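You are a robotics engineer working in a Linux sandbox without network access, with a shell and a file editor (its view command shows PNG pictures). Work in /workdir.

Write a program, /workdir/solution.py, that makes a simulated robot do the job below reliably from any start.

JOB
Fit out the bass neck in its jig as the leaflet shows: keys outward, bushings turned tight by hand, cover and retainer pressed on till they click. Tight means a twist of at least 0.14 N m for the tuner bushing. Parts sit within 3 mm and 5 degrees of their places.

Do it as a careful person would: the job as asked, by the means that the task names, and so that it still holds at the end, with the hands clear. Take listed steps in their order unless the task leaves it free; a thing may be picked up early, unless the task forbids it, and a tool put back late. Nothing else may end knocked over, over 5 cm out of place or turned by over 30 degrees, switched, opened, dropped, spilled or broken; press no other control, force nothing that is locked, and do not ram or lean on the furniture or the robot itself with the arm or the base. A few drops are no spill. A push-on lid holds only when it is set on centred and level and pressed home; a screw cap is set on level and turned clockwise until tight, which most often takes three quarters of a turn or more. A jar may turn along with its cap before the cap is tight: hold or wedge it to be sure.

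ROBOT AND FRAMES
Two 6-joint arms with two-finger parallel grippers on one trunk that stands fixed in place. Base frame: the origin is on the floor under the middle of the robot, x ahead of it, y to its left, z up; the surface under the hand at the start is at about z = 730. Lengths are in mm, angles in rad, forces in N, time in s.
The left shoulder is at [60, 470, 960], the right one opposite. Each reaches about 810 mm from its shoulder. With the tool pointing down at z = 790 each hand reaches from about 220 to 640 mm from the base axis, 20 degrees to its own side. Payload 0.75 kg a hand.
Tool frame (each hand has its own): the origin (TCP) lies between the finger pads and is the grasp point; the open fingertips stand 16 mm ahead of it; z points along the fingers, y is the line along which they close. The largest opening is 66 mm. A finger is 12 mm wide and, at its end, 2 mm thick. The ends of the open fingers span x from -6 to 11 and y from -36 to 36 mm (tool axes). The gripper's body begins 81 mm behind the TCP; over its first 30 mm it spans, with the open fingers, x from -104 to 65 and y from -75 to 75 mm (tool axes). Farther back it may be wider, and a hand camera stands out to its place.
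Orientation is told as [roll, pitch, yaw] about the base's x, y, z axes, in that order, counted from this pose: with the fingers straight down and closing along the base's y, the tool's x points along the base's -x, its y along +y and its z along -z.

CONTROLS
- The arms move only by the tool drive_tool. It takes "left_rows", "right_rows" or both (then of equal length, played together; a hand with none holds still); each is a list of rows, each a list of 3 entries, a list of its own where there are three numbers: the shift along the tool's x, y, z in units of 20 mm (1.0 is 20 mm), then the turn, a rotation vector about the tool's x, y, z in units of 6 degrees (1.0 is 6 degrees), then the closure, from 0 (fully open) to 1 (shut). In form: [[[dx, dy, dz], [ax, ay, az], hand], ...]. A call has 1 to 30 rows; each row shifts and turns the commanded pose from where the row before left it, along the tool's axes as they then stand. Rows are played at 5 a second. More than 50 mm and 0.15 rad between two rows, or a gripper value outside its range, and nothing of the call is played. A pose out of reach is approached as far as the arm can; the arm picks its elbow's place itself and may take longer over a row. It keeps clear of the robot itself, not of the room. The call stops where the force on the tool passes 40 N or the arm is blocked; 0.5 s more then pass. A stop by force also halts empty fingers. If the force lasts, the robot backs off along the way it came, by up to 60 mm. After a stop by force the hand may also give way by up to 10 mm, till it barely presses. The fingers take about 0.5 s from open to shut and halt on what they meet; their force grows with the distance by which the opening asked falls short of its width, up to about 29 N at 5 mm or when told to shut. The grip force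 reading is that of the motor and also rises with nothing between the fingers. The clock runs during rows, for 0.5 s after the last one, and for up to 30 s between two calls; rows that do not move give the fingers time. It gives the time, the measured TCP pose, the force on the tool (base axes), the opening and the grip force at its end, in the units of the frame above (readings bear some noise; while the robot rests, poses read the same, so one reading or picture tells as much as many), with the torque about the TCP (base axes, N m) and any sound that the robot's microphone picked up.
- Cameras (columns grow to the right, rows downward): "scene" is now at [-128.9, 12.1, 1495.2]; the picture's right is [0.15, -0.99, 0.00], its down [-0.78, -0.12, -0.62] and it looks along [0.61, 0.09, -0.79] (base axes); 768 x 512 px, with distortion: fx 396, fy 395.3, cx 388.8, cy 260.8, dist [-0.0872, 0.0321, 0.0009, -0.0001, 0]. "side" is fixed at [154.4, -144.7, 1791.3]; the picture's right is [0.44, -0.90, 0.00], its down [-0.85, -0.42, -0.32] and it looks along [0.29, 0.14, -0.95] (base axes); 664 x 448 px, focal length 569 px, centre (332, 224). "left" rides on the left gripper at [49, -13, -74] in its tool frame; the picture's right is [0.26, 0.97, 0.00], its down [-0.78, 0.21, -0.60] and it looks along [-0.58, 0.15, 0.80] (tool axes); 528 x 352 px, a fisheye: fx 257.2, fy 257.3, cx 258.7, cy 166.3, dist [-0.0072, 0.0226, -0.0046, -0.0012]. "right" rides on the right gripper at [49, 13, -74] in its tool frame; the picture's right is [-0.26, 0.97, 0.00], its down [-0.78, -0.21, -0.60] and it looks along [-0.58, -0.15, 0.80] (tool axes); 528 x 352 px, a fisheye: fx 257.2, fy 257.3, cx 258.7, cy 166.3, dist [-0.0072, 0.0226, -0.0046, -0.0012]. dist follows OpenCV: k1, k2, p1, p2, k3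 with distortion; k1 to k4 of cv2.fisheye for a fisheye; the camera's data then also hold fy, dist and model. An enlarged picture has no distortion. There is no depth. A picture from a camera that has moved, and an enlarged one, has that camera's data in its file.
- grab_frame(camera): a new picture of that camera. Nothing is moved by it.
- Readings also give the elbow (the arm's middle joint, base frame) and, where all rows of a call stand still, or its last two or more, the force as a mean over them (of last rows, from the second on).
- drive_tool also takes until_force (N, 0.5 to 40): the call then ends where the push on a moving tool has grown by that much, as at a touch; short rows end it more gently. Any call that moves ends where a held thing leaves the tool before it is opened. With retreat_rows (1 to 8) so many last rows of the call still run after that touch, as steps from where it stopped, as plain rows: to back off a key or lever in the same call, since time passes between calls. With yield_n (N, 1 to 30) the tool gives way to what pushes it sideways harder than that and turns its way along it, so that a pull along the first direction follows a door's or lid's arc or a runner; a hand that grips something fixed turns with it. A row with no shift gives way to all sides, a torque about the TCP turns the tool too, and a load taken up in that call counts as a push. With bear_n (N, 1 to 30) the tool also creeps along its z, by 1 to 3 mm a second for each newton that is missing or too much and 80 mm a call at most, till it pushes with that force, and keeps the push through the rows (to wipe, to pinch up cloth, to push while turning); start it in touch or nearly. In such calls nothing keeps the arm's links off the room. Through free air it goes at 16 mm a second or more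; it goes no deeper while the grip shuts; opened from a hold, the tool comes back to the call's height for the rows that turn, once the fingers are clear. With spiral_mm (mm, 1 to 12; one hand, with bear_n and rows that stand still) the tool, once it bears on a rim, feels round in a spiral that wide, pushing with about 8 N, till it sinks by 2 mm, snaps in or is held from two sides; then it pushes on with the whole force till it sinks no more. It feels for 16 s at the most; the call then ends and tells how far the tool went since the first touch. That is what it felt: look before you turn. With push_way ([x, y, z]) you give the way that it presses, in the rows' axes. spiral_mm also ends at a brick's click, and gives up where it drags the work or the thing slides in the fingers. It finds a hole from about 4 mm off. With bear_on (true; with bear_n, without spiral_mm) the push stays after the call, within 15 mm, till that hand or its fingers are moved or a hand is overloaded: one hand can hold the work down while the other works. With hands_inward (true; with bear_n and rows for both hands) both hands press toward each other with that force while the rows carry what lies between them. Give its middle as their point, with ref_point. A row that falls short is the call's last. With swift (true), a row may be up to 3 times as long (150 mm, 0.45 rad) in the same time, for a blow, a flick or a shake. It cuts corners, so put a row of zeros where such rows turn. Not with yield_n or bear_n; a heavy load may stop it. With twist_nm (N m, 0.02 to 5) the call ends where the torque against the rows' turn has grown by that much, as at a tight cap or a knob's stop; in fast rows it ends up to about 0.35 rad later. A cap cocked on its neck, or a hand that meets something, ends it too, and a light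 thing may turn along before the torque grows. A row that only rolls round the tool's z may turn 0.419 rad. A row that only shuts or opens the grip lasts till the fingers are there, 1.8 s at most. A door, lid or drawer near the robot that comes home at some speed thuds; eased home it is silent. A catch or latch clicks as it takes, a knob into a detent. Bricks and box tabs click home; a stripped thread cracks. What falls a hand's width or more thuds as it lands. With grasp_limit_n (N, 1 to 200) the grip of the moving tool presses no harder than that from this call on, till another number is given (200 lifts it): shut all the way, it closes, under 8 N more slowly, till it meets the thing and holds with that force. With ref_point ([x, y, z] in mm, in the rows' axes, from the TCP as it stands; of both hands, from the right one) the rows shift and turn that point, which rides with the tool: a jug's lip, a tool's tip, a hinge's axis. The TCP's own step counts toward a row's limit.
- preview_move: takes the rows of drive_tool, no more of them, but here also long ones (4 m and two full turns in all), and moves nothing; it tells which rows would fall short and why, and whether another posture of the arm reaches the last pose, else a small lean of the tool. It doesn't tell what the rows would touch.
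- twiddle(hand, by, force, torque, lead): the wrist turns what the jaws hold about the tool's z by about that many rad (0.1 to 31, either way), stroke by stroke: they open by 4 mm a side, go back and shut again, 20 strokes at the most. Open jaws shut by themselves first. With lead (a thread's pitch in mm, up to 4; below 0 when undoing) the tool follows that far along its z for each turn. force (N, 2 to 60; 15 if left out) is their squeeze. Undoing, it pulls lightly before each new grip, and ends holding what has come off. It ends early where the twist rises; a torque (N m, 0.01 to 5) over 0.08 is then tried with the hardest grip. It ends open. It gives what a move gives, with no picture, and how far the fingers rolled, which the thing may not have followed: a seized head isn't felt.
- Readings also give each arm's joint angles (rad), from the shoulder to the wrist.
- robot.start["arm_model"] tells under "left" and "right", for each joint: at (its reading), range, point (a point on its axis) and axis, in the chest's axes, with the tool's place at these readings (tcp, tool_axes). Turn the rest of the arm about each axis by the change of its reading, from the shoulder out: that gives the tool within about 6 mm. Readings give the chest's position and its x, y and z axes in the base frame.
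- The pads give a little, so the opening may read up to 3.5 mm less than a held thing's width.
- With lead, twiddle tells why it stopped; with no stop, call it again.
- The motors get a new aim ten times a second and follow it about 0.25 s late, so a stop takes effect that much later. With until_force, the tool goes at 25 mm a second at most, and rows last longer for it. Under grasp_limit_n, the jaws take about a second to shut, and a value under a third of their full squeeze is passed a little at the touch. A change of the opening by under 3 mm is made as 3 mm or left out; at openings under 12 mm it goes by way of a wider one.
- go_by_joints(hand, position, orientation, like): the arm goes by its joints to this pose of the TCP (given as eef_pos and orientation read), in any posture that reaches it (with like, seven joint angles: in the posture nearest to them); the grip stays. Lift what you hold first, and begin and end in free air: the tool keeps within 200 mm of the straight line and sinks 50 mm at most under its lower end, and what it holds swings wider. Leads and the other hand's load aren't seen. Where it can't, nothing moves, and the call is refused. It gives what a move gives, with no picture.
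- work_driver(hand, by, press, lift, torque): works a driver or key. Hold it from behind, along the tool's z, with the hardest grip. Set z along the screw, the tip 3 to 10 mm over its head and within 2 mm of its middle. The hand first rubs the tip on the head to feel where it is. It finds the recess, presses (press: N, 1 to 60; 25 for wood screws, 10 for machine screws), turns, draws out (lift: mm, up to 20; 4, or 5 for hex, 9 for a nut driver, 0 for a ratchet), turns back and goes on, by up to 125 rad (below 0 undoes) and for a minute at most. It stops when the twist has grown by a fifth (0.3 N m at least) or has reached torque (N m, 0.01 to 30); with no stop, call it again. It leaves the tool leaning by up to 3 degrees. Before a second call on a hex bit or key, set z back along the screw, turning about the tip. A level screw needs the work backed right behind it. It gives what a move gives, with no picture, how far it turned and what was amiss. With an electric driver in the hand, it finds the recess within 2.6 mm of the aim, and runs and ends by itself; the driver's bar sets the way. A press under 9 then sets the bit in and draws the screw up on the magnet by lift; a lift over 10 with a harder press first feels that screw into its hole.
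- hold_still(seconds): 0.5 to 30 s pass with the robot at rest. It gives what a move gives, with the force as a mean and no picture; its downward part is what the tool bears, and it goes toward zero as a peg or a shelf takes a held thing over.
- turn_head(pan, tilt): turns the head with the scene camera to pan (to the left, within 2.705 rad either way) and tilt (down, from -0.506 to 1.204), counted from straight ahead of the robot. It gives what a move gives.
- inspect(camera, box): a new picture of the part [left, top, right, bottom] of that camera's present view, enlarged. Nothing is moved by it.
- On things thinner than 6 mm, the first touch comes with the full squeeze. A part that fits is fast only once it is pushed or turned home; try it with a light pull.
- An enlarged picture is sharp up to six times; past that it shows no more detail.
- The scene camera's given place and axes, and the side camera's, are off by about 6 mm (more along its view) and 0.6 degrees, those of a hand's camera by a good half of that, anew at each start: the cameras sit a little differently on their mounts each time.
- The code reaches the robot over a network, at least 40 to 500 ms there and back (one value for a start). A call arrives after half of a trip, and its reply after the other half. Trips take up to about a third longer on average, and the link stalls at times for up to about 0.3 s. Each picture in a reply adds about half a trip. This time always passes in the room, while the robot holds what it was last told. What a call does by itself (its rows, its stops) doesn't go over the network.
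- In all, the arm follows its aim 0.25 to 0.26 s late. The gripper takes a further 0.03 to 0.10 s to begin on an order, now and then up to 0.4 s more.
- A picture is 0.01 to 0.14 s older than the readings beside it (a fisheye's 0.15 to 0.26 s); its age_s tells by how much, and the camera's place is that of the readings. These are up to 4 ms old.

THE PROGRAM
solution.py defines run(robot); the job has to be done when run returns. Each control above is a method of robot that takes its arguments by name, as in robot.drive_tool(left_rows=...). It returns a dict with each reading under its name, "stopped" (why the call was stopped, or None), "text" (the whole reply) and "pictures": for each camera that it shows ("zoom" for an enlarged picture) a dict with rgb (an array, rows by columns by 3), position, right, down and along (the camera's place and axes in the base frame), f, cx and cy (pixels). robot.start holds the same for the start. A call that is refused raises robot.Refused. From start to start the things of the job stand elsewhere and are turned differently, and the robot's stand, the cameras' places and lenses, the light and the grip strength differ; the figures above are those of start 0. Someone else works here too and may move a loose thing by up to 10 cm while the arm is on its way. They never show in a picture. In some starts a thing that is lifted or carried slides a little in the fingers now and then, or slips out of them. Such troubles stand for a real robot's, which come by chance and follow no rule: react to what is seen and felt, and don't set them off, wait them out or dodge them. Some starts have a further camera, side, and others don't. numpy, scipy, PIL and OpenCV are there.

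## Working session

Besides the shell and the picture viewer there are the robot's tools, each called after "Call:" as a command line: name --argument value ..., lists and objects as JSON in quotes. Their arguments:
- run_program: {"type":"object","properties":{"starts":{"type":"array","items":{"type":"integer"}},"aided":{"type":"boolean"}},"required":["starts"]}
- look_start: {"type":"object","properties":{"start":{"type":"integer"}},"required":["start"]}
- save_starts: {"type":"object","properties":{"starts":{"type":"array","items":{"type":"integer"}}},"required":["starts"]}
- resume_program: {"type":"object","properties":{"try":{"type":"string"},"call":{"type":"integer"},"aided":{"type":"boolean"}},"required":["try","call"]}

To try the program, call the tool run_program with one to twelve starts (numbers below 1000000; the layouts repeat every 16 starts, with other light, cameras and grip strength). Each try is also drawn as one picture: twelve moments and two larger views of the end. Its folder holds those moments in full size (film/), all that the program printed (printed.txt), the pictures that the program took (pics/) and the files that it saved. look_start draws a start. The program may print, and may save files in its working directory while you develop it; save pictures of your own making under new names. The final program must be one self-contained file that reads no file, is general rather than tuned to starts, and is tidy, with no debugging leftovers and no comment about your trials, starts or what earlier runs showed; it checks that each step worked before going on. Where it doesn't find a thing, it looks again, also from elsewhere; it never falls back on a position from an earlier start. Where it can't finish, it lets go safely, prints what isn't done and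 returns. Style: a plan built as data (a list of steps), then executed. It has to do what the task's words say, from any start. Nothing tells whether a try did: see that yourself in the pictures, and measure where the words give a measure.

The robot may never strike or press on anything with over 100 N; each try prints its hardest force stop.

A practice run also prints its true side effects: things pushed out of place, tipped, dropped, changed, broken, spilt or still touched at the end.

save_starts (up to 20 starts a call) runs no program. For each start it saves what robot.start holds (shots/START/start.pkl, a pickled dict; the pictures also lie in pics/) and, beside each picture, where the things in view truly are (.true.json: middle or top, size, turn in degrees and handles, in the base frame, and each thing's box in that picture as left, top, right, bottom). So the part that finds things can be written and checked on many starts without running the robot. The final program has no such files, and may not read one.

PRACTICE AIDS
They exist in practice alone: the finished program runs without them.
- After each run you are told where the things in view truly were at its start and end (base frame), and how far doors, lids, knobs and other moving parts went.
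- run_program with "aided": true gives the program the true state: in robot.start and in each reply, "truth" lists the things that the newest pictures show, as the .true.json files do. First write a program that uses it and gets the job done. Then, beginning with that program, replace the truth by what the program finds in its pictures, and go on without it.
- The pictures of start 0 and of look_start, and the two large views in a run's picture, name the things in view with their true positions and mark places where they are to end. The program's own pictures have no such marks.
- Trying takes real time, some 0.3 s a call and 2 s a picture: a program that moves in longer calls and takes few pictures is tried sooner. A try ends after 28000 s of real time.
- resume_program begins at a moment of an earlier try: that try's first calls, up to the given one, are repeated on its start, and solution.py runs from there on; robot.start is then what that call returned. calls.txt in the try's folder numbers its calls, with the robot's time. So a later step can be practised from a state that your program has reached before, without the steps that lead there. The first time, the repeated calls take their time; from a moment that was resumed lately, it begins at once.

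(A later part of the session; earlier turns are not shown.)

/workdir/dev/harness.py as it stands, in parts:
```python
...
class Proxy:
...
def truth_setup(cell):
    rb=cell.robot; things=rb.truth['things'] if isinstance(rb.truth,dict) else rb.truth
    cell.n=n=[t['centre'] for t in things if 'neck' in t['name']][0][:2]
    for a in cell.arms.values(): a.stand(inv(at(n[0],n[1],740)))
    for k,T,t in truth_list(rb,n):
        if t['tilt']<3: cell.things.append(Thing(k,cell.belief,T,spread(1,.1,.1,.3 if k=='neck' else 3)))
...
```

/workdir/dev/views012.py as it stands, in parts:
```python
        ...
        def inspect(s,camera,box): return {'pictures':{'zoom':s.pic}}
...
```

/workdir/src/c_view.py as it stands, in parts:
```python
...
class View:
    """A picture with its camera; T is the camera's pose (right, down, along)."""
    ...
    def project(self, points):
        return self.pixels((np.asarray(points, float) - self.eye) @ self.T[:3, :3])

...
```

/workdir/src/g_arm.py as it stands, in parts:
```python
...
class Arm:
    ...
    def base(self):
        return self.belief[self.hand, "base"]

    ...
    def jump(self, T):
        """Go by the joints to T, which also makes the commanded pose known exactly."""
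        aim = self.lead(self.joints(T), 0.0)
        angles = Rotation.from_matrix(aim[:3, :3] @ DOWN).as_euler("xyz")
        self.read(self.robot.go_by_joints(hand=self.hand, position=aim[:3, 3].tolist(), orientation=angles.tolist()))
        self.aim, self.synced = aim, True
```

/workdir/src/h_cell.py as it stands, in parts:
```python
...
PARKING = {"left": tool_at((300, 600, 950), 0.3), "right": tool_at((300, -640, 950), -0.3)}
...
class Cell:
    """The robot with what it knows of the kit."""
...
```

```bash
cd /workdir; cut -c1-150 runs/036_start5/log.txt | sed -n 20,200p
```

```text
[519] t=1152.7 plan bushing right n=1 from [  61. -372.    0.] to [ 169. -304.   34.] tilt 0 0 w=18.9 d=2.0 cpu 0.3
  [521] look r kit:0.94/541 bushing:0.81/702 d[-0.81 -0.22 0.00 | -0.0 0.0 0.1]
  [522] settle 1x [-0.38  0.17 -0.41]
  [523] look r kit:0.92/450 bushing:0.81/778
  [525] grip 0 -> 18.0 30.1
  [526] move [ 0.21 -0.47 -0.45] F [ 2.1  0.  -1.9]
  [527] look r kit:0.93/417 bushing:0.73/597
  [529] look r kit:0.96/319 neck:0.76/575 tuner:0.62/173 bushing:0.75/576
  [532] settle 3x [0.18 0.11 1.69]
  [533] look r kit:0.96/298 neck:0.76/518 tuner:0.73/154 bushing:0.73/590
  [534] move [0.32 0.78 0.5 ] F [ 1.5  0.1 -0.6]
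  [535] push [-1.39 -0.03 -1.68] F [-1.9 -0.8 -1.6] w 18.0 Mz -0.03 
  [536] move [ 0.11  0.41 -2.11] F [ 5.8  3.5 -0.4]
  [537] grip 27 -> 27.0 0.0
  [538] move [-0.32 -0.4  -1.37] F [-5.7 -2.6 -2.2]
  [539] look r kit:0.97/306 neck:0.73/615 tuner:0.82/400 bushing:0.71/627 d[0.22 0.57 4.54 | 0.3 0.2 0.3]
  [541] push [0.81 0.06 0.32] F [-2.8 -1.   0.7] w 34.0 Mz 0.02 
  [542] grip 0 -> 20.5 30.0
  [544] grip 34 -> 34.5 0.1
  [545] move [-1.81 -0.85  0.33] F [-0.1  0.6 -0.7]
  [546] look r kit:0.96/321 neck:0.79/611 tuner:0.79/399 bushing:0.74/617 d[-0.10 0.18 -1.80 | 0.2 0.2 -0.7]
  [551] settle 4x [ 0.89  0.68 -0.03]
  [552] push [ 0.71  0.12 -0.39] F [ 0.1  0.2 -0.2] w 18.0 Mz 0.06 
  [553] push [ 0.45 -0.15 -0.45] F [ 1.8  0.6 -1.6] w 34.0 Mz -0.02 
  [554] push [-0.13 -0.68 -0.8 ] F [-1.8 -2.3  0.2] w 18.0 Mz 0.04 
  [555] push [0.99 0.36 0.17] F [4.7 2.2 0.1] w 34.0 Mz -0.04 
  [556] push [-0.02 -0.16 -0.08] F [ 2.2  1.5 -0.8] w 18.0 Mz 0.07 
  [557] push [ 0.92 -0.27  1.56] F [-1.   0.2 -1.1] w 34.0 Mz 0.00 
  [558] push [ 0.96 -0.39  0.98] F [-3.9 -2.6 -0.5] w 18.0 Mz 0.10 
  [559] push [ 0.75 -0.27  0.88] F [ 1.2  0.2 -0.5] w 34.0 Mz -0.02 
  [560] push [0.39 0.42 0.51] F [-1.   0.2 -0.7] w 18.0 Mz 0.02 
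  [561] push [0.26 0.2  0.58] F [-1.3  0.  -1.1] w 34.0 Mz -0.05 
  [562] push [0.58 0.08 0.18] F [ 0.7  0.1 -0.2] w 18.0 Mz 0.11 
  [563] push [0.66 0.2  0.58] F [ 0.6  0.8 -0.6] w 34.0 Mz -0.03 
  [564] push [0.38 0.07 0.27] F [1.2 0.4 0.2] w 18.0 Mz 0.01 
  [565] push [0.83 0.32 0.64] F [-0.3  0.5 -0.3] w 34.0 Mz 0.03 
  [566] push [0.44 0.05 0.43] F [1.  0.  0.5] w 18.0 Mz 0.14 
  [567] push [-0.08  0.3   0.95] F [-2.1 -1.6 -0.4] w 34.0 Mz 0.02 
  [568] push [0.54 0.46 1.04] F [-2.6 -0.3  0.5] w 18.0 Mz -0.09 STOP
  [569] push [0.5  0.59 1.03] F [ 3.2  2.6 -5.3] w 18.0 Mz 0.17 
  [570] push [0.46 0.74 2.33] F [ 5.1  1.3 -4.6] w 18.0 Mz 0.28 
  [571] push [0.36 0.82 2.22] F [ 6.2  3.1 -4.1] w 18.0 Mz 0.37 
  [572] grip 34 -> 34.0 0.1
  [573] move [1.23 0.92 6.63] F [-0.6 -0.4 -2.4]
  [574] look r kit:0.94/495 neck:0.77/797 tuner:0.49/471! bushing:0.69/482 d[0.34 -0.09 -4.89 | -0.1 0.2 -24.5]
== True [ 168.88 -304.11   33.81] 1340.2 [([514.0, -259.0, 782.0], [773.0, 791.0], -25.0, 0)]
[574] t=1340.2 plan bushing right n=1 from [ 109. -448.    0.] to [ 123. -290.   34.] tilt 0 0 w=18.9 d=2.0 cpu 0.3
  [577] look r bushing:0.80/683 d[-1.73 -0.26 -0.00 | -0.0 0.0 -0.0]
  [580] settle 3x [-1.94  0.52  0.69]
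  [581] look r bushing:0.71/772
  [583] grip 0 -> 18.2 30.3
  [584] move [ 0.64 -0.4  -0.16] F [ 1.  -0.1 -0.8]
  [585] look r bushing:0.66/613 d[0.69 0.09 0.53 | -0.0 -0.7 -1.0]
  [587] look r kit:0.93/600 neck:0.72/548 tuner:0.81/491 bushing:0.68/585
  [590] settle 3x [-1.6  -1.12 -2.18]
  [591] look r kit:0.93/611 neck:0.74/564 tuner:0.83/325 bushing:0.64/602
  [592] move [0.87 0.   0.86] F [-3.1 -1.6 -1.1]
  [593] push [-0.7  -0.33 -2.89] F [ 0.9  0.2 -1.3] w 18.2 Mz 0.00 
  [594] move [ 0.48  0.01 -0.85] F [ 0.1 -0.9 -0.3]
  [595] grip 27 -> 27.2 0.1
  [596] move [-0.58 -0.11 -0.9 ] F [ 0.8  0.2 -2.5]
  [597] look r kit:0.91/610 neck:0.77/590 tuner:0.86/568 bushing:0.72/612 d[0.22 0.25 4.53 | 0.1 0.2 0.6]
  [599] push [-0.62  0.75  0.47] F [-1.  -0.5 -0.7] w 34.2 Mz 0.00 
  [600] grip 0 -> 20.2 30.1
  [602] grip 34 -> 34.2 0.1
  [603] move [-0.91 -0.42 -1.78] F [ 3.1  1.3 -0.4]
  [604] look r kit:0.95/293 neck:0.71/850 tuner:0.66/442 bushing:0.71/558 d[-0.56 -0.29 -0.92 | 0.0 -0.1 -0.4]
  [608] settle 3x [-0.15  0.95 -0.39]
  [609] push [ 0.26  0.72 -1.08] F [0.9 1.  1.6] w 18.2 Mz 0.04 
  [610] push [-1.01 -0.8   0.5 ] F [-2.9 -1.5 -0.8] w 34.2 Mz -0.05 
  [611] push [-0.03 -0.16  0.15] F [ 1.5 -0.5  7. ] w 18.2 Mz 0.00 
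  [612] push [ 1.14  0.8  -0.  ] F [-5.6 -3.  -0.3] w 34.2 Mz 0.03 
  [613] push [ 0.57 -0.41 -0.27] F [ 0.1 -1.2  2.9] w 18.2 Mz -0.01 
  [614] push [ 0.04 -0.55  0.3 ] F [-5.9 -3.  -0.6] w 34.2 Mz 0.01 
  [615] push [ 0.07 -0.63  0.08] F [-1.3 -1.4  5.5] w 18.2 Mz 0.04 
  [616] push [-0.74 -1.02 -0.6 ] F [-1.5 -0.7 -0.4] w 34.2 Mz -0.05 
  [617] push [ 0.63  0.37 -0.72] F [-5.1 -3.1  3.4] w 18.2 Mz 0.02 
  [618] push [0.02 0.68 0.51] F [-5.1 -2.6 -0.4] w 34.2 Mz -0.01 
  [619] push [ 0.47  0.44 -1.2 ] F [3.  0.  3.6] w 18.0 Mz 0.08 
  [620] push [0.46 0.39 0.38] F [-5.6 -3.1 -1.6] w 34.0 Mz -0.02 
  [621] push [ 0.16  0.43 -1.21] F [ 0.  -0.7 -0.6] w 18.0 Mz 0.05 
  [622] push [-0.76 -0.55 -0.43] F [-3.2 -1.8 -0.1] w 34.0 Mz 0.01 
  [623] push [ 0.12 -0.02 -0.8 ] F [-0.5 -0.6  1. ] w 18.2 Mz 0.01 
  [624] push [-0.16 -0.23 -0.08] F [-1.6 -0.9 -1.1] w 34.2 Mz -0.02 
  [625] push [ 0.34 -0.08 -0.06] F [-0.2 -0.8  3.7] w 18.2 Mz 0.08 
  [626] push [-0.17  0.07  1.22] F [-4.8 -2.4 -1.2] w 34.2 Mz 0.02 
  [627] push [0.71 0.44 1.07] F [-2.  -0.5  4.1] w 18.0 Mz 0.01 
  [628] push [ 0.66  0.04 -0.58] F [ 1.8  0.5 -0.7] w 34.0 Mz -0.06 
  [629] push [ 0.54 -0.31 -0.88] F [-0.1 -1.3  0.2] w 18.2 Mz 0.03 
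  [630] push [ 0.34  0.32 -0.31] F [ 0.7  0.3 -0.6] w 34.2 Mz -0.03 
  [631] push [ 0.36  0.13 -0.61] F [2.8 1.3 0.9] w 18.2 Mz 0.10 
  [632] push [-0.83 -0.13  0.53] F [-3.4 -2.3 -0.6] w 34.2 Mz -0.00 
  [633] push [0.44 0.53 0.28] F [ 0.1 -0.3 -0.7] w 18.0 Mz -0.04 
  [634] push [ 0.25  0.31 -0.21] F [-1.7 -1.1 -1.4] w 34.0 Mz 0.01 
  [635] push [ 0.48  0.35 -0.38] F [4.3 1.7 1.9] w 18.2 Mz 0.07 
  [636] push [-0.16 -0.92  0.41] F [-3.9 -2.4 -0.5] w 34.2 Mz 0.01 
  [637] push [ 0.28 -0.34  0.42] F [2.2 1.3 3.3] w 18.0 Mz -0.01 
  [638] push [-0.94  0.14  0.39] F [-0.8 -1.  -1.4] w 34.0 Mz 0.00 
  [639] push [ 0.49  0.19 -0.05] F [0.6 1.4 4.9] w 18.0 Mz -0.04 
  [640] push [ 0.57 -0.42  2.52] F [-6.7 -2.1 -0.1] w 34.0 Mz 0.01 
  [643] settle 3x [-0.64  0.48  0.95]
  [644] push [0.66 0.85 1.11] F [-3.5 -0.4  0.8] w 18.0 Mz 0.01 
  [645] push [-1.76 -0.2  -0.18] F [-5.6 -3.5 -0.7] w 34.0 Mz 0.04 
  [646] push [ 0.71  0.89 -0.54] F [2.9 2.5 1.2] w 18.0 Mz -0.03 
  [647] push [-0.02 -0.24 -1.98] F [-1.7 -0.3 -0.6] w 34.0 Mz -0.01 
  [648] settle 1x [-0.55 -0.07 -0.83]
  [649] push [ 0.54  0.47 -0.77] F [ 1.3  2.  -0.3] w 18.0 Mz 0.02 
  [650] push [ 0.94 -0.72  0.64] F [-0.9 -1.1 -0.9] w 34.0 Mz -0.02 
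  [651] push [ 0.57 -1.11  0.1 ] F [ 0.9 -0.1  3.5] w 18.0 Mz 0.02 
  [652] push [ 0.39 -0.42  0.17] F [-5.1 -2.3 -0.8] w 34.0 Mz -0.01 
  [653] push [ 0.59 -0.19 -0.41] F [3.2 0.2 2.6] w 18.0 Mz -0.00 
  [654] push [-1.19 -0.71  0.19] F [-5.1 -2.1 -1.2] w 34.0 Mz -0.00 
  [655] push [0.8  0.23 0.61] F [-2.3 -1.9  6.9] w 18.0 Mz -0.02 
  [656] push [-1.03  0.15  0.21] F [-5.9 -3.  -0.9] w 34.0 Mz -0.02 
  [657] push [0.84 0.58 0.07] F [0.9 1.  2.1] w 18.0 Mz 0.02 
  [658] push [-0.61 -0.5  -1.35] F [-2.3 -1.1  0.1] w 34.0 Mz -0.01 
  [659] push [ 0.48  0.56 -1.58] F [1.8 0.8 0.1] w 18.0 Mz 0.03 
  [660] push [ 0.14 -1.15 -0.73] F [-4.6 -1.8 -1.5] w 34.0 Mz 0.01 
  [661] push [-0.12 -0.96  0.03] F [-4.4 -0.7  0.7] w 18.0 Mz -0.14 STOP
  [662] push [ 0.97 -0.44 -0.14] F [-0.6 -3.5  1.7] w 18.0 Mz 0.09 
  [663] push [ 0.93 -0.43 -0.03] F [-3.9 -4.9  0.4] w 18.0 Mz 0.14 
  [664] push [ 0.87 -0.49 -0.03] F [-3.3 -3.  -0.2] w 18.0 Mz 0.18 
  [665] push [ 1.09 -0.56  0.05] F [-6.8 -4.1  0.2] w 18.0 Mz 0.12 
  [666] push [ 1.14 -0.5   0.04] F [-2.9 -3.1  0.2] w 18.2 Mz 0.13 
  [667] push [ 1.27 -0.44  0.11] F [-4.  -3.   0.2] w 18.2 Mz 0.26 
  [668] push [ 1.45 -0.14 -0.1 ] F [-5.5 -4.4  3.4] w 18.2 Mz 0.32 
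  [669] grip 34 -> 34.2 0.0
  [670] move [5.72 4.64 8.62] F [ 3.   1.2 -1.4]
  [671] look r kit:0.95/460 neck:0.80/1133 tuner:0.68/592 bushing:0.70/541 d[-0.03 -0.13 -5.95 | -0.0 0.0 23.2]
== True [ 122.97 -290.05   32.75] 1626.1 [([515.0, -258.0, 782.0], [773.0, 790.0], -25.0, 0), ([468.0, -244.0, 782.0], [773.0, 791.0], -157.0, 0)]
== checkpoint bush call 671 t 1626.1
```

```bash
cd /workdir; ls runs/004_start0 runs/004_start0/pics runs/005_start8/pics | tr '\n' ' '; echo; cat runs/004_start0/solution.py | tail -30; cat runs/004_start0/pics/*scene.json | head -50 | tr -d ' \n'; echo; ls shots/0 shots/0/pics
```

```text
runs/004_start0: calls.txt film film.png pics printed.txt solution.py  runs/004_start0/pics: 000_left.json 000_left.png 000_right.json 000_right.png 000_scene.json 000_scene.png 000_side.json 000_side.png 005_scene.json 005_scene.png 006_zoom.json 006_zoom.png 007_zoom.json 007_zoom.png 008_zoom.json 008_zoom.png  runs/005_start8/pics: 000_left.json 000_left.png 000_right.json 000_right.png 000_scene.json 000_scene.png 000_side.json 000_side.png 005_scene.json 005_scene.png 006_zoom.json 006_zoom.png 007_zoom.json 007_zoom.png 008_zoom.json 008_zoom.png 
import numpy as np, cv2
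def proj(p, P):
    d=np.array(P)-p['position']
    c=np.array([d@p['right'],d@p['down'],d@p['along']])
    K=np.array([[p['f'],0,p['cx']],[0,p['fy'],p['cy']],[0,0,1]])
    return cv2.projectPoints(c[None],np.zeros(3),np.zeros(3),K,p['dist'])[0][0,0]
def run(robot):
    s = robot.start
    n=[t for t in s['truth'] if t['name']=='bass neck'][0]['centre']
    n=np.array([n[0],n[1],740.])
    r = robot.go_by_joints(hand='left', position=[260, 640, 1050], orientation=[0,0,0])
    r = robot.go_by_joints(hand='right', position=[260, -680, 1050], orientation=[0,0,0])
    r = robot.turn_head(pan=float(np.arctan2(n[1]-50,n[0]+250)), tilt=0.9)
    p = robot.grab_frame(camera='scene')['pictures']['scene']
    for c,h in (((0,-440,0),(110,130)),((170,-440,0),(110,130)),((290,160,0),(110,250))):
        pts=np.array([proj(p,n+c+np.array([a*h[0],b*h[1],0])) for a in(-1,1) for b in (-1,1)])
        robot.inspect(camera='scene', box=[int(x) for x in (*pts.min(0),*pts.max(0))])
{"position":[-128.9,12.1,1495.2],"right":[0.1527,-0.9883,0.0],"down":[-0.776,-0.1199,-0.6192],"along":[0.6119,0.0945,-0.7852],"f":396.0,"cx":388.8,"cy":260.8,"fy":395.3,"dist":[-0.0872,0.0321,0.0009,-0.0001,0],"model":"radial","age_s":0.018}{"position":[-128.0,5.6,1495.5],"right":[0.0702,-0.9975,0.0],"down":[-0.7811,-0.055,-0.6219],"along":[0.6204,0.0436,-0.7831],"f":396.0,"cx":388.8,"cy":260.8,"fy":395.3,"dist":[-0.0872,0.0321,0.0009,-0.0001,0],"model":"radial","age_s":0.026}
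shots/0:
pics
start.pkl

shots/0/pics:
000_left.json
000_left.png
000_left.true.json
000_right.json
000_right.png
000_right.true.json
000_scene.json
000_scene.png
000_scene.true.json
000_side.json
000_side.png
000_side.true.json
```

```bash
cd /workdir; cat > dev/e16.py <<'E'
def run(robot):
    rb=Proxy(robot); cell=Cell(rb); truth_setup(cell); n=cell.n
    for a in cell.arms.values(): a.jump(a.base@PARKING[a.hand])
    rb.turn_head(pan=0.0,tilt=0.95)
    whole=View(rb.grab_frame(camera='scene')['pictures']['scene'])
    for x in (-35,115,265,415):
        for y in range(-540,461,200):
            c=whole.project(np.array([n[0]+x,n[1]+y,748.]))
            c=np.clip(c,(64,43),whole.size-(64,43))
            rb.inspect(camera='scene',box=np.r_[c-(64,43),c+(64,43)].round().astype(int).tolist())
    pickle.dump((n,rb.start['truth']),open('truth.pkl','wb'))
E
dev/mk dev/e16.py
```

```text
(no output)
```

Call:
run_program --starts '[96,97,98,99,100,101,102,103]' --aided true

```text
start 96: the program ran to its end; ended at 12 s after 28 calls; force stops 0; side effects: none; picture: runs/037_start96/film.png
truly, at the start (base frame, mm): bass neck middle [394.0, 95.0, 753.0], turned -90.0 degrees; bass tuner middle [655.0, 357.0, 766.0], turned 12.0 degrees; tuner washer middle [466.0, 325.0, 749.0], turned -90.0 degrees; bass tuner middle [715.0, 378.0, 766.0], turned 179.0 degrees; tuner washer middle [466.0, 269.0, 749.0], turned -90.0 degrees; bass tuner middle [640.0, 266.0, 766.0], turned -90.0 degrees; tuner washer middle [466.0, 213.0, 749.0], turned -90.0 degrees; bass tuner middle [640.0, 204.0, 766.0], turned -90.0 degrees; tuner washer middle [466.0, 157.0, 749.0], turned -90.0 degrees; bass tuner middle [734.0, 161.0, 766.0], turned -28.0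 degrees; tuner washer middle [466.0, 101.0, 749.0], turned -90.0 degrees; bone nut middle [413.0, -348.0, 744.0], turned -146.0 degrees; tuner bushing middle [484.0, -267.0, 748.0], turned 60.0 degrees; tuner bushing middle [523.0, -368.0, 748.0], turned -17.0 degrees; tuner bushing middle [578.0, -268.0, 748.0], turned 41.0 degrees; tuner bushing middle [605.0, -406.0, 738.0], turned -160.0 degrees
truly, at the end (base frame, mm): bass neck middle [394.0, 95.0, 753.0], turned -90.0 degrees; bass tuner middle [655.0, 357.0, 766.0], turned 12.0 degrees; tuner washer middle [466.0, 325.0, 749.0], turned -90.0 degrees; bass tuner middle [715.0, 378.0, 766.0], turned 179.0 degrees; tuner washer middle [466.0, 269.0, 749.0], turned -90.0 degrees; bass tuner middle [640.0, 266.0, 766.0], turned -90.0 degrees; tuner washer middle [466.0, 213.0, 749.0], turned -90.0 degrees; bass tuner middle [640.0, 204.0, 766.0], turned -90.0 degrees; tuner washer middle [466.0, 157.0, 749.0], turned -90.0 degrees; bass tuner middle [734.0, 161.0, 766.0], turned -28.0 degrees; tuner washer middle [466.0, 101.0, 749.0], turned -90.0 degrees; bone nut middle [413.0, -348.0, 744.0], turned -146.0 degrees; tuner bushing middle [484.0, -267.0, 748.0], turned 60.0 degrees; tuner bushing middle [523.0, -368.0, 748.0], turned -17.0 degrees; tuner bushing middle [578.0, -268.0, 748.0], turned 41.0 degrees; tuner bushing middle [605.0, -406.0, 738.0], turned -160.0 degrees

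start 97: the program ran to its end; ended at 15 s after 28 calls; force stops 0; side effects: none; picture: runs/037_start97/film.png
truly, at the start (base frame, mm): bass neck middle [295.0, -5.0, 753.0], turned -90.0 degrees; bass tuner middle [574.0, 339.0, 766.0], turned -36.0 degrees; tuner washer middle [366.0, 225.0, 749.0], turned -90.0 degrees; bass tuner middle [596.0, 224.0, 766.0], turned -116.0 degrees; tuner washer middle [366.0, 169.0, 749.0], turned -90.0 degrees; bass tuner middle [621.0, 137.0, 766.0], turned -8.0 degrees; tuner washer middle [366.0, 113.0, 749.0], turned -90.0 degrees; bass tuner middle [540.0, 104.0, 766.0], turned -90.0 degrees; tuner washer middle [366.0, 57.0, 749.0], turned -90.0 degrees; bass tuner middle [634.0, 60.0, 766.0], turned -80.0 degrees; tuner washer middle [366.0, 1.0, 749.0], turned -90.0 degrees; bone nut middle [302.0, -416.0, 744.0], turned 88.0 degrees; tuner bushing middle [370.0, -412.0, 748.0], turned 178.0 degrees; tuner bushing middle [390.0, -492.0, 748.0], turned -4.0 degrees; tuner bushing middle [445.0, -384.0, 748.0], turned 170.0 degrees; tuner bushing middle [465.0, -479.0, 748.0], turned -122.0 degrees
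truly, at the end (base frame, mm): bass neck middle [295.0, -5.0, 753.0], turned -90.0 degrees; bass tuner middle [574.0, 339.0, 766.0], turned -36.0 degrees; tuner washer middle [366.0, 225.0, 749.0], turned -90.0 degrees; bass tuner middle [596.0, 224.0, 766.0], turned -116.0 degrees; tuner washer middle [366.0, 169.0, 749.0], turned -90.0 degrees; bass tuner middle [621.0, 137.0, 766.0], turned -8.0 degrees; tuner washer middle [366.0, 113.0, 749.0], turned -90.0 degrees; bass tuner middle [540.0, 104.0, 766.0], turned -90.0 degrees; tuner washer middle [366.0, 57.0, 749.0], turned -90.0 degrees; bass tuner middle [634.0, 60.0, 766.0], turned -80.0 degrees; tuner washer middle [366.0, 1.0, 749.0], turned -90.0 degrees; bone nut middle [302.0, -416.0, 744.0], turned 88.0 degrees; tuner bushing middle [370.0, -412.0, 748.0], turned 178.0 degrees; tuner bushing middle [390.0, -492.0, 748.0], turned -4.0 degrees; tuner bushing middle [445.0, -384.0, 748.0], turned 170.0 degrees; tuner bushing middle [465.0, -479.0, 748.0], turned -122.0 degrees

start 98: the program ran to its end; ended at 11 s after 28 calls; force stops 0; side effects: none; picture: runs/037_start98/film.png
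truly, at the start (base frame, mm): bass neck middle [294.0, -5.0, 753.0], turned -90.0 degrees; bass tuner middle [555.0, 316.0, 766.0], turned 117.0 degrees; tuner washer middle [366.0, 225.0, 749.0], turned -90.0 degrees; bass tuner middle [540.0, 228.0, 766.0], turned -90.0 degrees; tuner washer middle [366.0, 169.0, 749.0], turned -90.0 degrees; bass tuner middle [540.0, 166.0, 766.0], turned -90.0 degrees; tuner washer middle [366.0, 113.0, 749.0], turned -90.0 degrees; bass tuner middle [612.0, 147.0, 766.0], turned 3.0 degrees; tuner washer middle [366.0, 57.0, 749.0], turned -90.0 degrees; bass tuner middle [550.0, 71.0, 766.0], turned -91.0 degrees; tuner washer middle [366.0, 1.0, 749.0], turned -90.0 degrees; bone nut middle [386.0, -421.0, 744.0], turned -161.0 degrees; tuner bushing middle [349.0, -410.0, 748.0], turned 87.0 degrees; tuner bushing middle [379.0, -485.0, 748.0], turned 176.0 degrees; tuner bushing middle [423.0, -400.0, 748.0], turned 93.0 degrees; tuner bushing middle [479.0, -460.0, 748.0], turned 45.0 degrees
truly, at the end (base frame, mm): bass neck middle [294.0, -5.0, 753.0], turned -90.0 degrees; bass tuner middle [555.0, 316.0, 766.0], turned 117.0 degrees; tuner washer middle [366.0, 225.0, 749.0], turned -90.0 degrees; bass tuner middle [540.0, 228.0, 766.0], turned -90.0 degrees; tuner washer middle [366.0, 169.0, 749.0], turned -90.0 degrees; bass tuner middle [540.0, 166.0, 766.0], turned -90.0 degrees; tuner washer middle [366.0, 113.0, 749.0], turned -90.0 degrees; bass tuner middle [612.0, 147.0, 766.0], turned 3.0 degrees; tuner washer middle [366.0, 57.0, 749.0], turned -90.0 degrees; bass tuner middle [550.0, 71.0, 766.0], turned -91.0 degrees; tuner washer middle [366.0, 1.0, 749.0], turned -90.0 degrees; bone nut middle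 [386.0, -421.0, 744.0], turned -161.0 degrees; tuner bushing middle [349.0, -410.0, 748.0], turned 87.0 degrees; tuner bushing middle [379.0, -485.0, 748.0], turned 176.0 degrees; tuner bushing middle [423.0, -400.0, 748.0], turned 93.0 degrees; tuner bushing middle [479.0, -460.0, 748.0], turned 45.0 degrees

start 99: the program ran to its end; ended at 14 s after 28 calls; force stops 0; side effects: none; picture: runs/037_start99/film.png
truly, at the start (base frame, mm): bass neck middle [294.0, 145.0, 753.0], turned -90.0 degrees; bass tuner middle [530.0, 496.0, 768.0], turned 172.0 degrees; tuner washer middle [366.0, 375.0, 749.0], turned -90.0 degrees; bass tuner middle [540.0, 378.0, 766.0], turned -90.0 degrees; tuner washer middle [366.0, 319.0, 749.0], turned -90.0 degrees; bass tuner middle [615.0, 473.0, 766.0], turned 24.0 degrees; tuner washer middle [366.0, 263.0, 749.0], turned -90.0 degrees; bass tuner middle [540.0, 254.0, 766.0], turned -90.0 degrees; tuner washer middle [366.0, 207.0, 749.0], turned -90.0 degrees; bass tuner middle [620.0, 291.0, 766.0], turned 9.0 degrees; tuner washer middle [366.0, 151.0, 749.0], turned -90.0 degrees; bone nut middle [376.0, -229.0, 744.0], turned -114.0 degrees; tuner bushing middle [364.0, -181.0, 748.0], turned -142.0 degrees; tuner bushing middle [434.0, -342.0, 748.0], turned -132.0 degrees; tuner bushing middle [453.0, -273.0, 748.0], turned -109.0 degrees; tuner bushing middle [481.0, -330.0, 748.0], turned 78.0 degrees
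truly, at the end (base frame, mm): bass neck middle [294.0, 145.0, 753.0], turned -90.0 degrees; bass tuner middle [530.0, 496.0, 768.0], turned 172.0 degrees; tuner washer middle [366.0, 375.0, 749.0], turned -90.0 degrees; bass tuner middle [540.0, 378.0, 766.0], turned -90.0 degrees; tuner washer middle [366.0, 319.0, 749.0], turned -90.0 degrees; bass tuner middle [615.0, 473.0, 766.0], turned 24.0 degrees; tuner washer middle [366.0, 263.0, 749.0], turned -90.0 degrees; bass tuner middle [540.0, 254.0, 766.0], turned -90.0 degrees; tuner washer middle [366.0, 207.0, 749.0], turned -90.0 degrees; bass tuner middle [620.0, 291.0, 766.0], turned 9.0 degrees; tuner washer middle [366.0, 151.0, 749.0], turned -90.0 degrees; bone nut middle [376.0, -229.0, 744.0], turned -114.0 degrees; tuner bushing middle [364.0, -181.0, 748.0], turned -142.0 degrees; tuner bushing middle [434.0, -342.0, 748.0], turned -132.0 degrees; tuner bushing middle [453.0, -273.0, 748.0], turned -109.0 degrees; tuner bushing middle [481.0, -330.0, 748.0], turned 78.0 degrees

start 100: the program ran to its end; ended at 17 s after 28 calls; force stops 0; side effects: none; picture: runs/037_start100/film.png
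truly, at the start (base frame, mm): bass neck middle [444.0, 96.0, 753.0], turned -90.0 degrees; bass tuner middle [690.0, 390.0, 766.0], turned -90.0 degrees; tuner washer middle [516.0, 325.0, 749.0], turned -90.0 degrees; bass tuner middle [690.0, 328.0, 766.0], turned -90.0 degrees; tuner washer middle [516.0, 269.0, 749.0], turned -90.0 degrees; bass tuner middle [690.0, 266.0, 766.0], turned -90.0 degrees; tuner washer middle [516.0, 213.0, 749.0], turned -90.0 degrees; bass tuner middle [707.0, 142.0, 766.0], turned 133.0 degrees; tuner washer middle [516.0, 157.0, 749.0], turned -90.0 degrees; bass tuner middle [775.0, 313.0, 766.0], turned -152.0 degrees; tuner washer middle [516.0, 101.0, 749.0], turned -90.0 degrees; bone nut middle [412.0, -385.0, 744.0], turned 50.0 degrees; tuner bushing middle [552.0, -262.0, 748.0], turned 85.0 degrees; tuner bushing middle [575.0, -360.0, 748.0], turned 145.0 degrees; tuner bushing middle [597.0, -297.0, 748.0], turned -90.0 degrees; tuner bushing middle [639.0, -313.0, 748.0], turned 105.0 degrees
truly, at the end (base frame, mm): bass neck middle [444.0, 96.0, 753.0], turned -90.0 degrees; bass tuner middle [690.0, 390.0, 766.0], turned -90.0 degrees; tuner washer middle [516.0, 325.0, 749.0], turned -90.0 degrees; bass tuner middle [690.0, 328.0, 766.0], turned -90.0 degrees; tuner washer middle [516.0, 269.0, 749.0], turned -90.0 degrees; bass tuner middle [690.0, 266.0, 766.0], turned -90.0 degrees; tuner washer middle [516.0, 213.0, 749.0], turned -90.0 degrees; bass tuner middle [707.0, 142.0, 766.0], turned 133.0 degrees; tuner washer middle [516.0, 157.0, 749.0], turned -90.0 degrees; bass tuner middle [775.0, 313.0, 766.0], turned -152.0 degrees; tuner washer middle [516.0, 101.0, 749.0], turned -90.0 degrees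; bone nut middle [412.0, -385.0, 744.0], turned 50.0 degrees; tuner bushing middle [552.0, -262.0, 748.0], turned 85.0 degrees; tuner bushing middle [575.0, -360.0, 748.0], turned 145.0 degrees; tuner bushing middle [597.0, -297.0, 748.0], turned -90.0 degrees; tuner bushing middle [639.0, -313.0, 748.0], turned 105.0 degrees

start 101: the program ran to its end; ended at 13 s after 28 calls; force stops 0; side effects: none; picture: runs/037_start101/film.png
truly, at the start (base frame, mm): bass neck middle [344.0, 45.0, 753.0], turned -90.0 degrees; bass tuner middle [626.0, 381.0, 766.0], turned 45.0 degrees; tuner washer middle [416.0, 275.0, 749.0], turned -90.0 degrees; bass tuner middle [590.0, 278.0, 766.0], turned -90.0 degrees; tuner washer middle [416.0, 219.0, 749.0], turned -90.0 degrees; bass tuner middle [590.0, 216.0, 766.0], turned -90.0 degrees; tuner washer middle [416.0, 163.0, 749.0], turned -90.0 degrees; bass tuner middle [590.0, 154.0, 766.0], turned -90.0 degrees; tuner washer middle [416.0, 107.0, 749.0], turned -90.0 degrees; bass tuner middle [590.0, 92.0, 766.0], turned -90.0 degrees; tuner washer middle [416.0, 51.0, 749.0], turned -90.0 degrees; bone nut middle [358.0, -315.0, 744.0], turned 92.0 degrees; tuner bushing middle [405.0, -327.0, 748.0], turned -4.0 degrees; tuner bushing middle [453.0, -403.0, 748.0], turned -90.0 degrees; tuner bushing middle [504.0, -376.0, 748.0], turned 120.0 degrees; tuner bushing middle [541.0, -403.0, 748.0], turned -90.0 degrees
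truly, at the end (base frame, mm): bass neck middle [344.0, 45.0, 753.0], turned -90.0 degrees; bass tuner middle [626.0, 381.0, 766.0], turned 45.0 degrees; tuner washer middle [416.0, 275.0, 749.0], turned -90.0 degrees; bass tuner middle [590.0, 278.0, 766.0], turned -90.0 degrees; tuner washer middle [416.0, 219.0, 749.0], turned -90.0 degrees; bass tuner middle [590.0, 216.0, 766.0], turned -90.0 degrees; tuner washer middle [416.0, 163.0, 749.0], turned -90.0 degrees; bass tuner middle [590.0, 154.0, 766.0], turned -90.0 degrees; tuner washer middle [416.0, 107.0, 749.0], turned -90.0 degrees; bass tuner middle [590.0, 92.0, 766.0], turned -90.0 degrees; tuner washer middle [416.0, 51.0, 749.0], turned -90.0 degrees; bone nut middle [358.0, -315.0, 744.0], turned 92.0 degrees; tuner bushing middle [405.0, -327.0, 748.0], turned -4.0 degrees; tuner bushing middle [453.0, -403.0, 748.0], turned -90.0 degrees; tuner bushing middle [504.0, -376.0, 748.0], turned 120.0 degrees; tuner bushing middle [541.0, -403.0, 748.0], turned -90.0 degrees

start 102: the program ran to its end; ended at 26 s after 28 calls; force stops 0; side effects: none; picture: runs/037_start102/film.png
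truly, at the start (base frame, mm): bass neck middle [344.0, 145.0, 753.0], turned -90.0 degrees; bass tuner middle [662.0, 459.0, 766.0], turned -70.0 degrees; tuner washer middle [416.0, 375.0, 749.0], turned -90.0 degrees; bass tuner middle [590.0, 378.0, 766.0], turned -90.0 degrees; tuner washer middle [416.0, 319.0, 749.0], turned -90.0 degrees; bass tuner middle [690.0, 297.0, 766.0], turned -140.0 degrees; tuner washer middle [416.0, 263.0, 749.0], turned -90.0 degrees; bass tuner middle [590.0, 254.0, 766.0], turned -90.0 degrees; tuner washer middle [416.0, 207.0, 749.0], turned -90.0 degrees; bass tuner middle [590.0, 192.0, 766.0], turned -90.0 degrees; tuner washer middle [416.0, 151.0, 749.0], turned -90.0 degrees; bone nut middle [582.0, -143.0, 744.0], turned 19.0 degrees; tuner bushing middle [409.0, -247.0, 748.0], turned -90.0 degrees; tuner bushing middle [458.0, -341.0, 748.0], turned 127.0 degrees; tuner bushing middle [497.0, -247.0, 748.0], turned -90.0 degrees; tuner bushing middle [520.0, -351.0, 738.0], turned 88.0 degrees
truly, at the end (base frame, mm): bass neck middle [344.0, 145.0, 753.0], turned -90.0 degrees; bass tuner middle [662.0, 459.0, 766.0], turned -70.0 degrees; tuner washer middle [416.0, 375.0, 749.0], turned -90.0 degrees; bass tuner middle [590.0, 378.0, 766.0], turned -90.0 degrees; tuner washer middle [416.0, 319.0, 749.0], turned -90.0 degrees; bass tuner middle [690.0, 297.0, 766.0], turned -140.0 degrees; tuner washer middle [416.0, 263.0, 749.0], turned -90.0 degrees; bass tuner middle [590.0, 254.0, 766.0], turned -90.0 degrees; tuner washer middle [416.0, 207.0, 749.0], turned -90.0 degrees; bass tuner middle [590.0, 192.0, 766.0], turned -90.0 degrees; tuner washer middle [416.0, 151.0, 749.0], turned -90.0 degrees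; bone nut middle [582.0, -143.0, 744.0], turned 19.0 degrees; tuner bushing middle [409.0, -247.0, 748.0], turned -90.0 degrees; tuner bushing middle [458.0, -341.0, 748.0], turned 127.0 degrees; tuner bushing middle [497.0, -247.0, 748.0], turned -90.0 degrees; tuner bushing middle [520.0, -351.0, 738.0], turned 88.0 degrees

start 103: the program ran to its end; ended at 8 s after 28 calls; force stops 0; side effects: none; picture: runs/037_start103/film.png
truly, at the start (base frame, mm): bass neck middle [394.0, 46.0, 753.0], turned -90.0 degrees; bass tuner middle [634.0, 376.0, 766.0], turned 178.0 degrees; tuner washer middle [466.0, 275.0, 749.0], turned -90.0 degrees; bass tuner middle [640.0, 278.0, 766.0], turned -90.0 degrees; tuner washer middle [466.0, 219.0, 749.0], turned -90.0 degrees; bass tuner middle [640.0, 216.0, 766.0], turned -90.0 degrees; tuner washer middle [466.0, 163.0, 749.0], turned -90.0 degrees; bass tuner middle [740.0, 193.0, 766.0], turned -58.0 degrees; tuner washer middle [466.0, 107.0, 749.0], turned -90.0 degrees; bass tuner middle [640.0, 92.0, 766.0], turned -90.0 degrees; tuner washer middle [466.0, 51.0, 749.0], turned -90.0 degrees; bone nut middle [595.0, -348.0, 744.0], turned -35.0 degrees; tuner bushing middle [438.0, -354.0, 748.0], turned -122.0 degrees; tuner bushing middle [472.0, -453.0, 738.0], turned 162.0 degrees; tuner bushing middle [552.0, -366.0, 748.0], turned -104.0 degrees; tuner bushing middle [579.0, -496.0, 738.0], turned -15.0 degrees
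truly, at the end (base frame, mm): bass neck middle [394.0, 46.0, 753.0], turned -90.0 degrees; bass tuner middle [634.0, 376.0, 766.0], turned 178.0 degrees; tuner washer middle [466.0, 275.0, 749.0], turned -90.0 degrees; bass tuner middle [640.0, 278.0, 766.0], turned -90.0 degrees; tuner washer middle [466.0, 219.0, 749.0], turned -90.0 degrees; bass tuner middle [640.0, 216.0, 766.0], turned -90.0 degrees; tuner washer middle [466.0, 163.0, 749.0], turned -90.0 degrees; bass tuner middle [740.0, 193.0, 766.0], turned -58.0 degrees; tuner washer middle [466.0, 107.0, 749.0], turned -90.0 degrees; bass tuner middle [640.0, 92.0, 766.0], turned -90.0 degrees; tuner washer middle [466.0, 51.0, 749.0], turned -90.0 degrees; bone nut middle [595.0, -348.0, 744.0], turned -35.0 degrees; tuner bushing middle [438.0, -354.0, 748.0], turned -122.0 degrees; tuner bushing middle [472.0, -453.0, 738.0], turned 162.0 degrees; tuner bushing middle [552.0, -366.0, 748.0], turned -104.0 degrees; tuner bushing middle [579.0, -496.0, 738.0], turned -15.0 degrees
```

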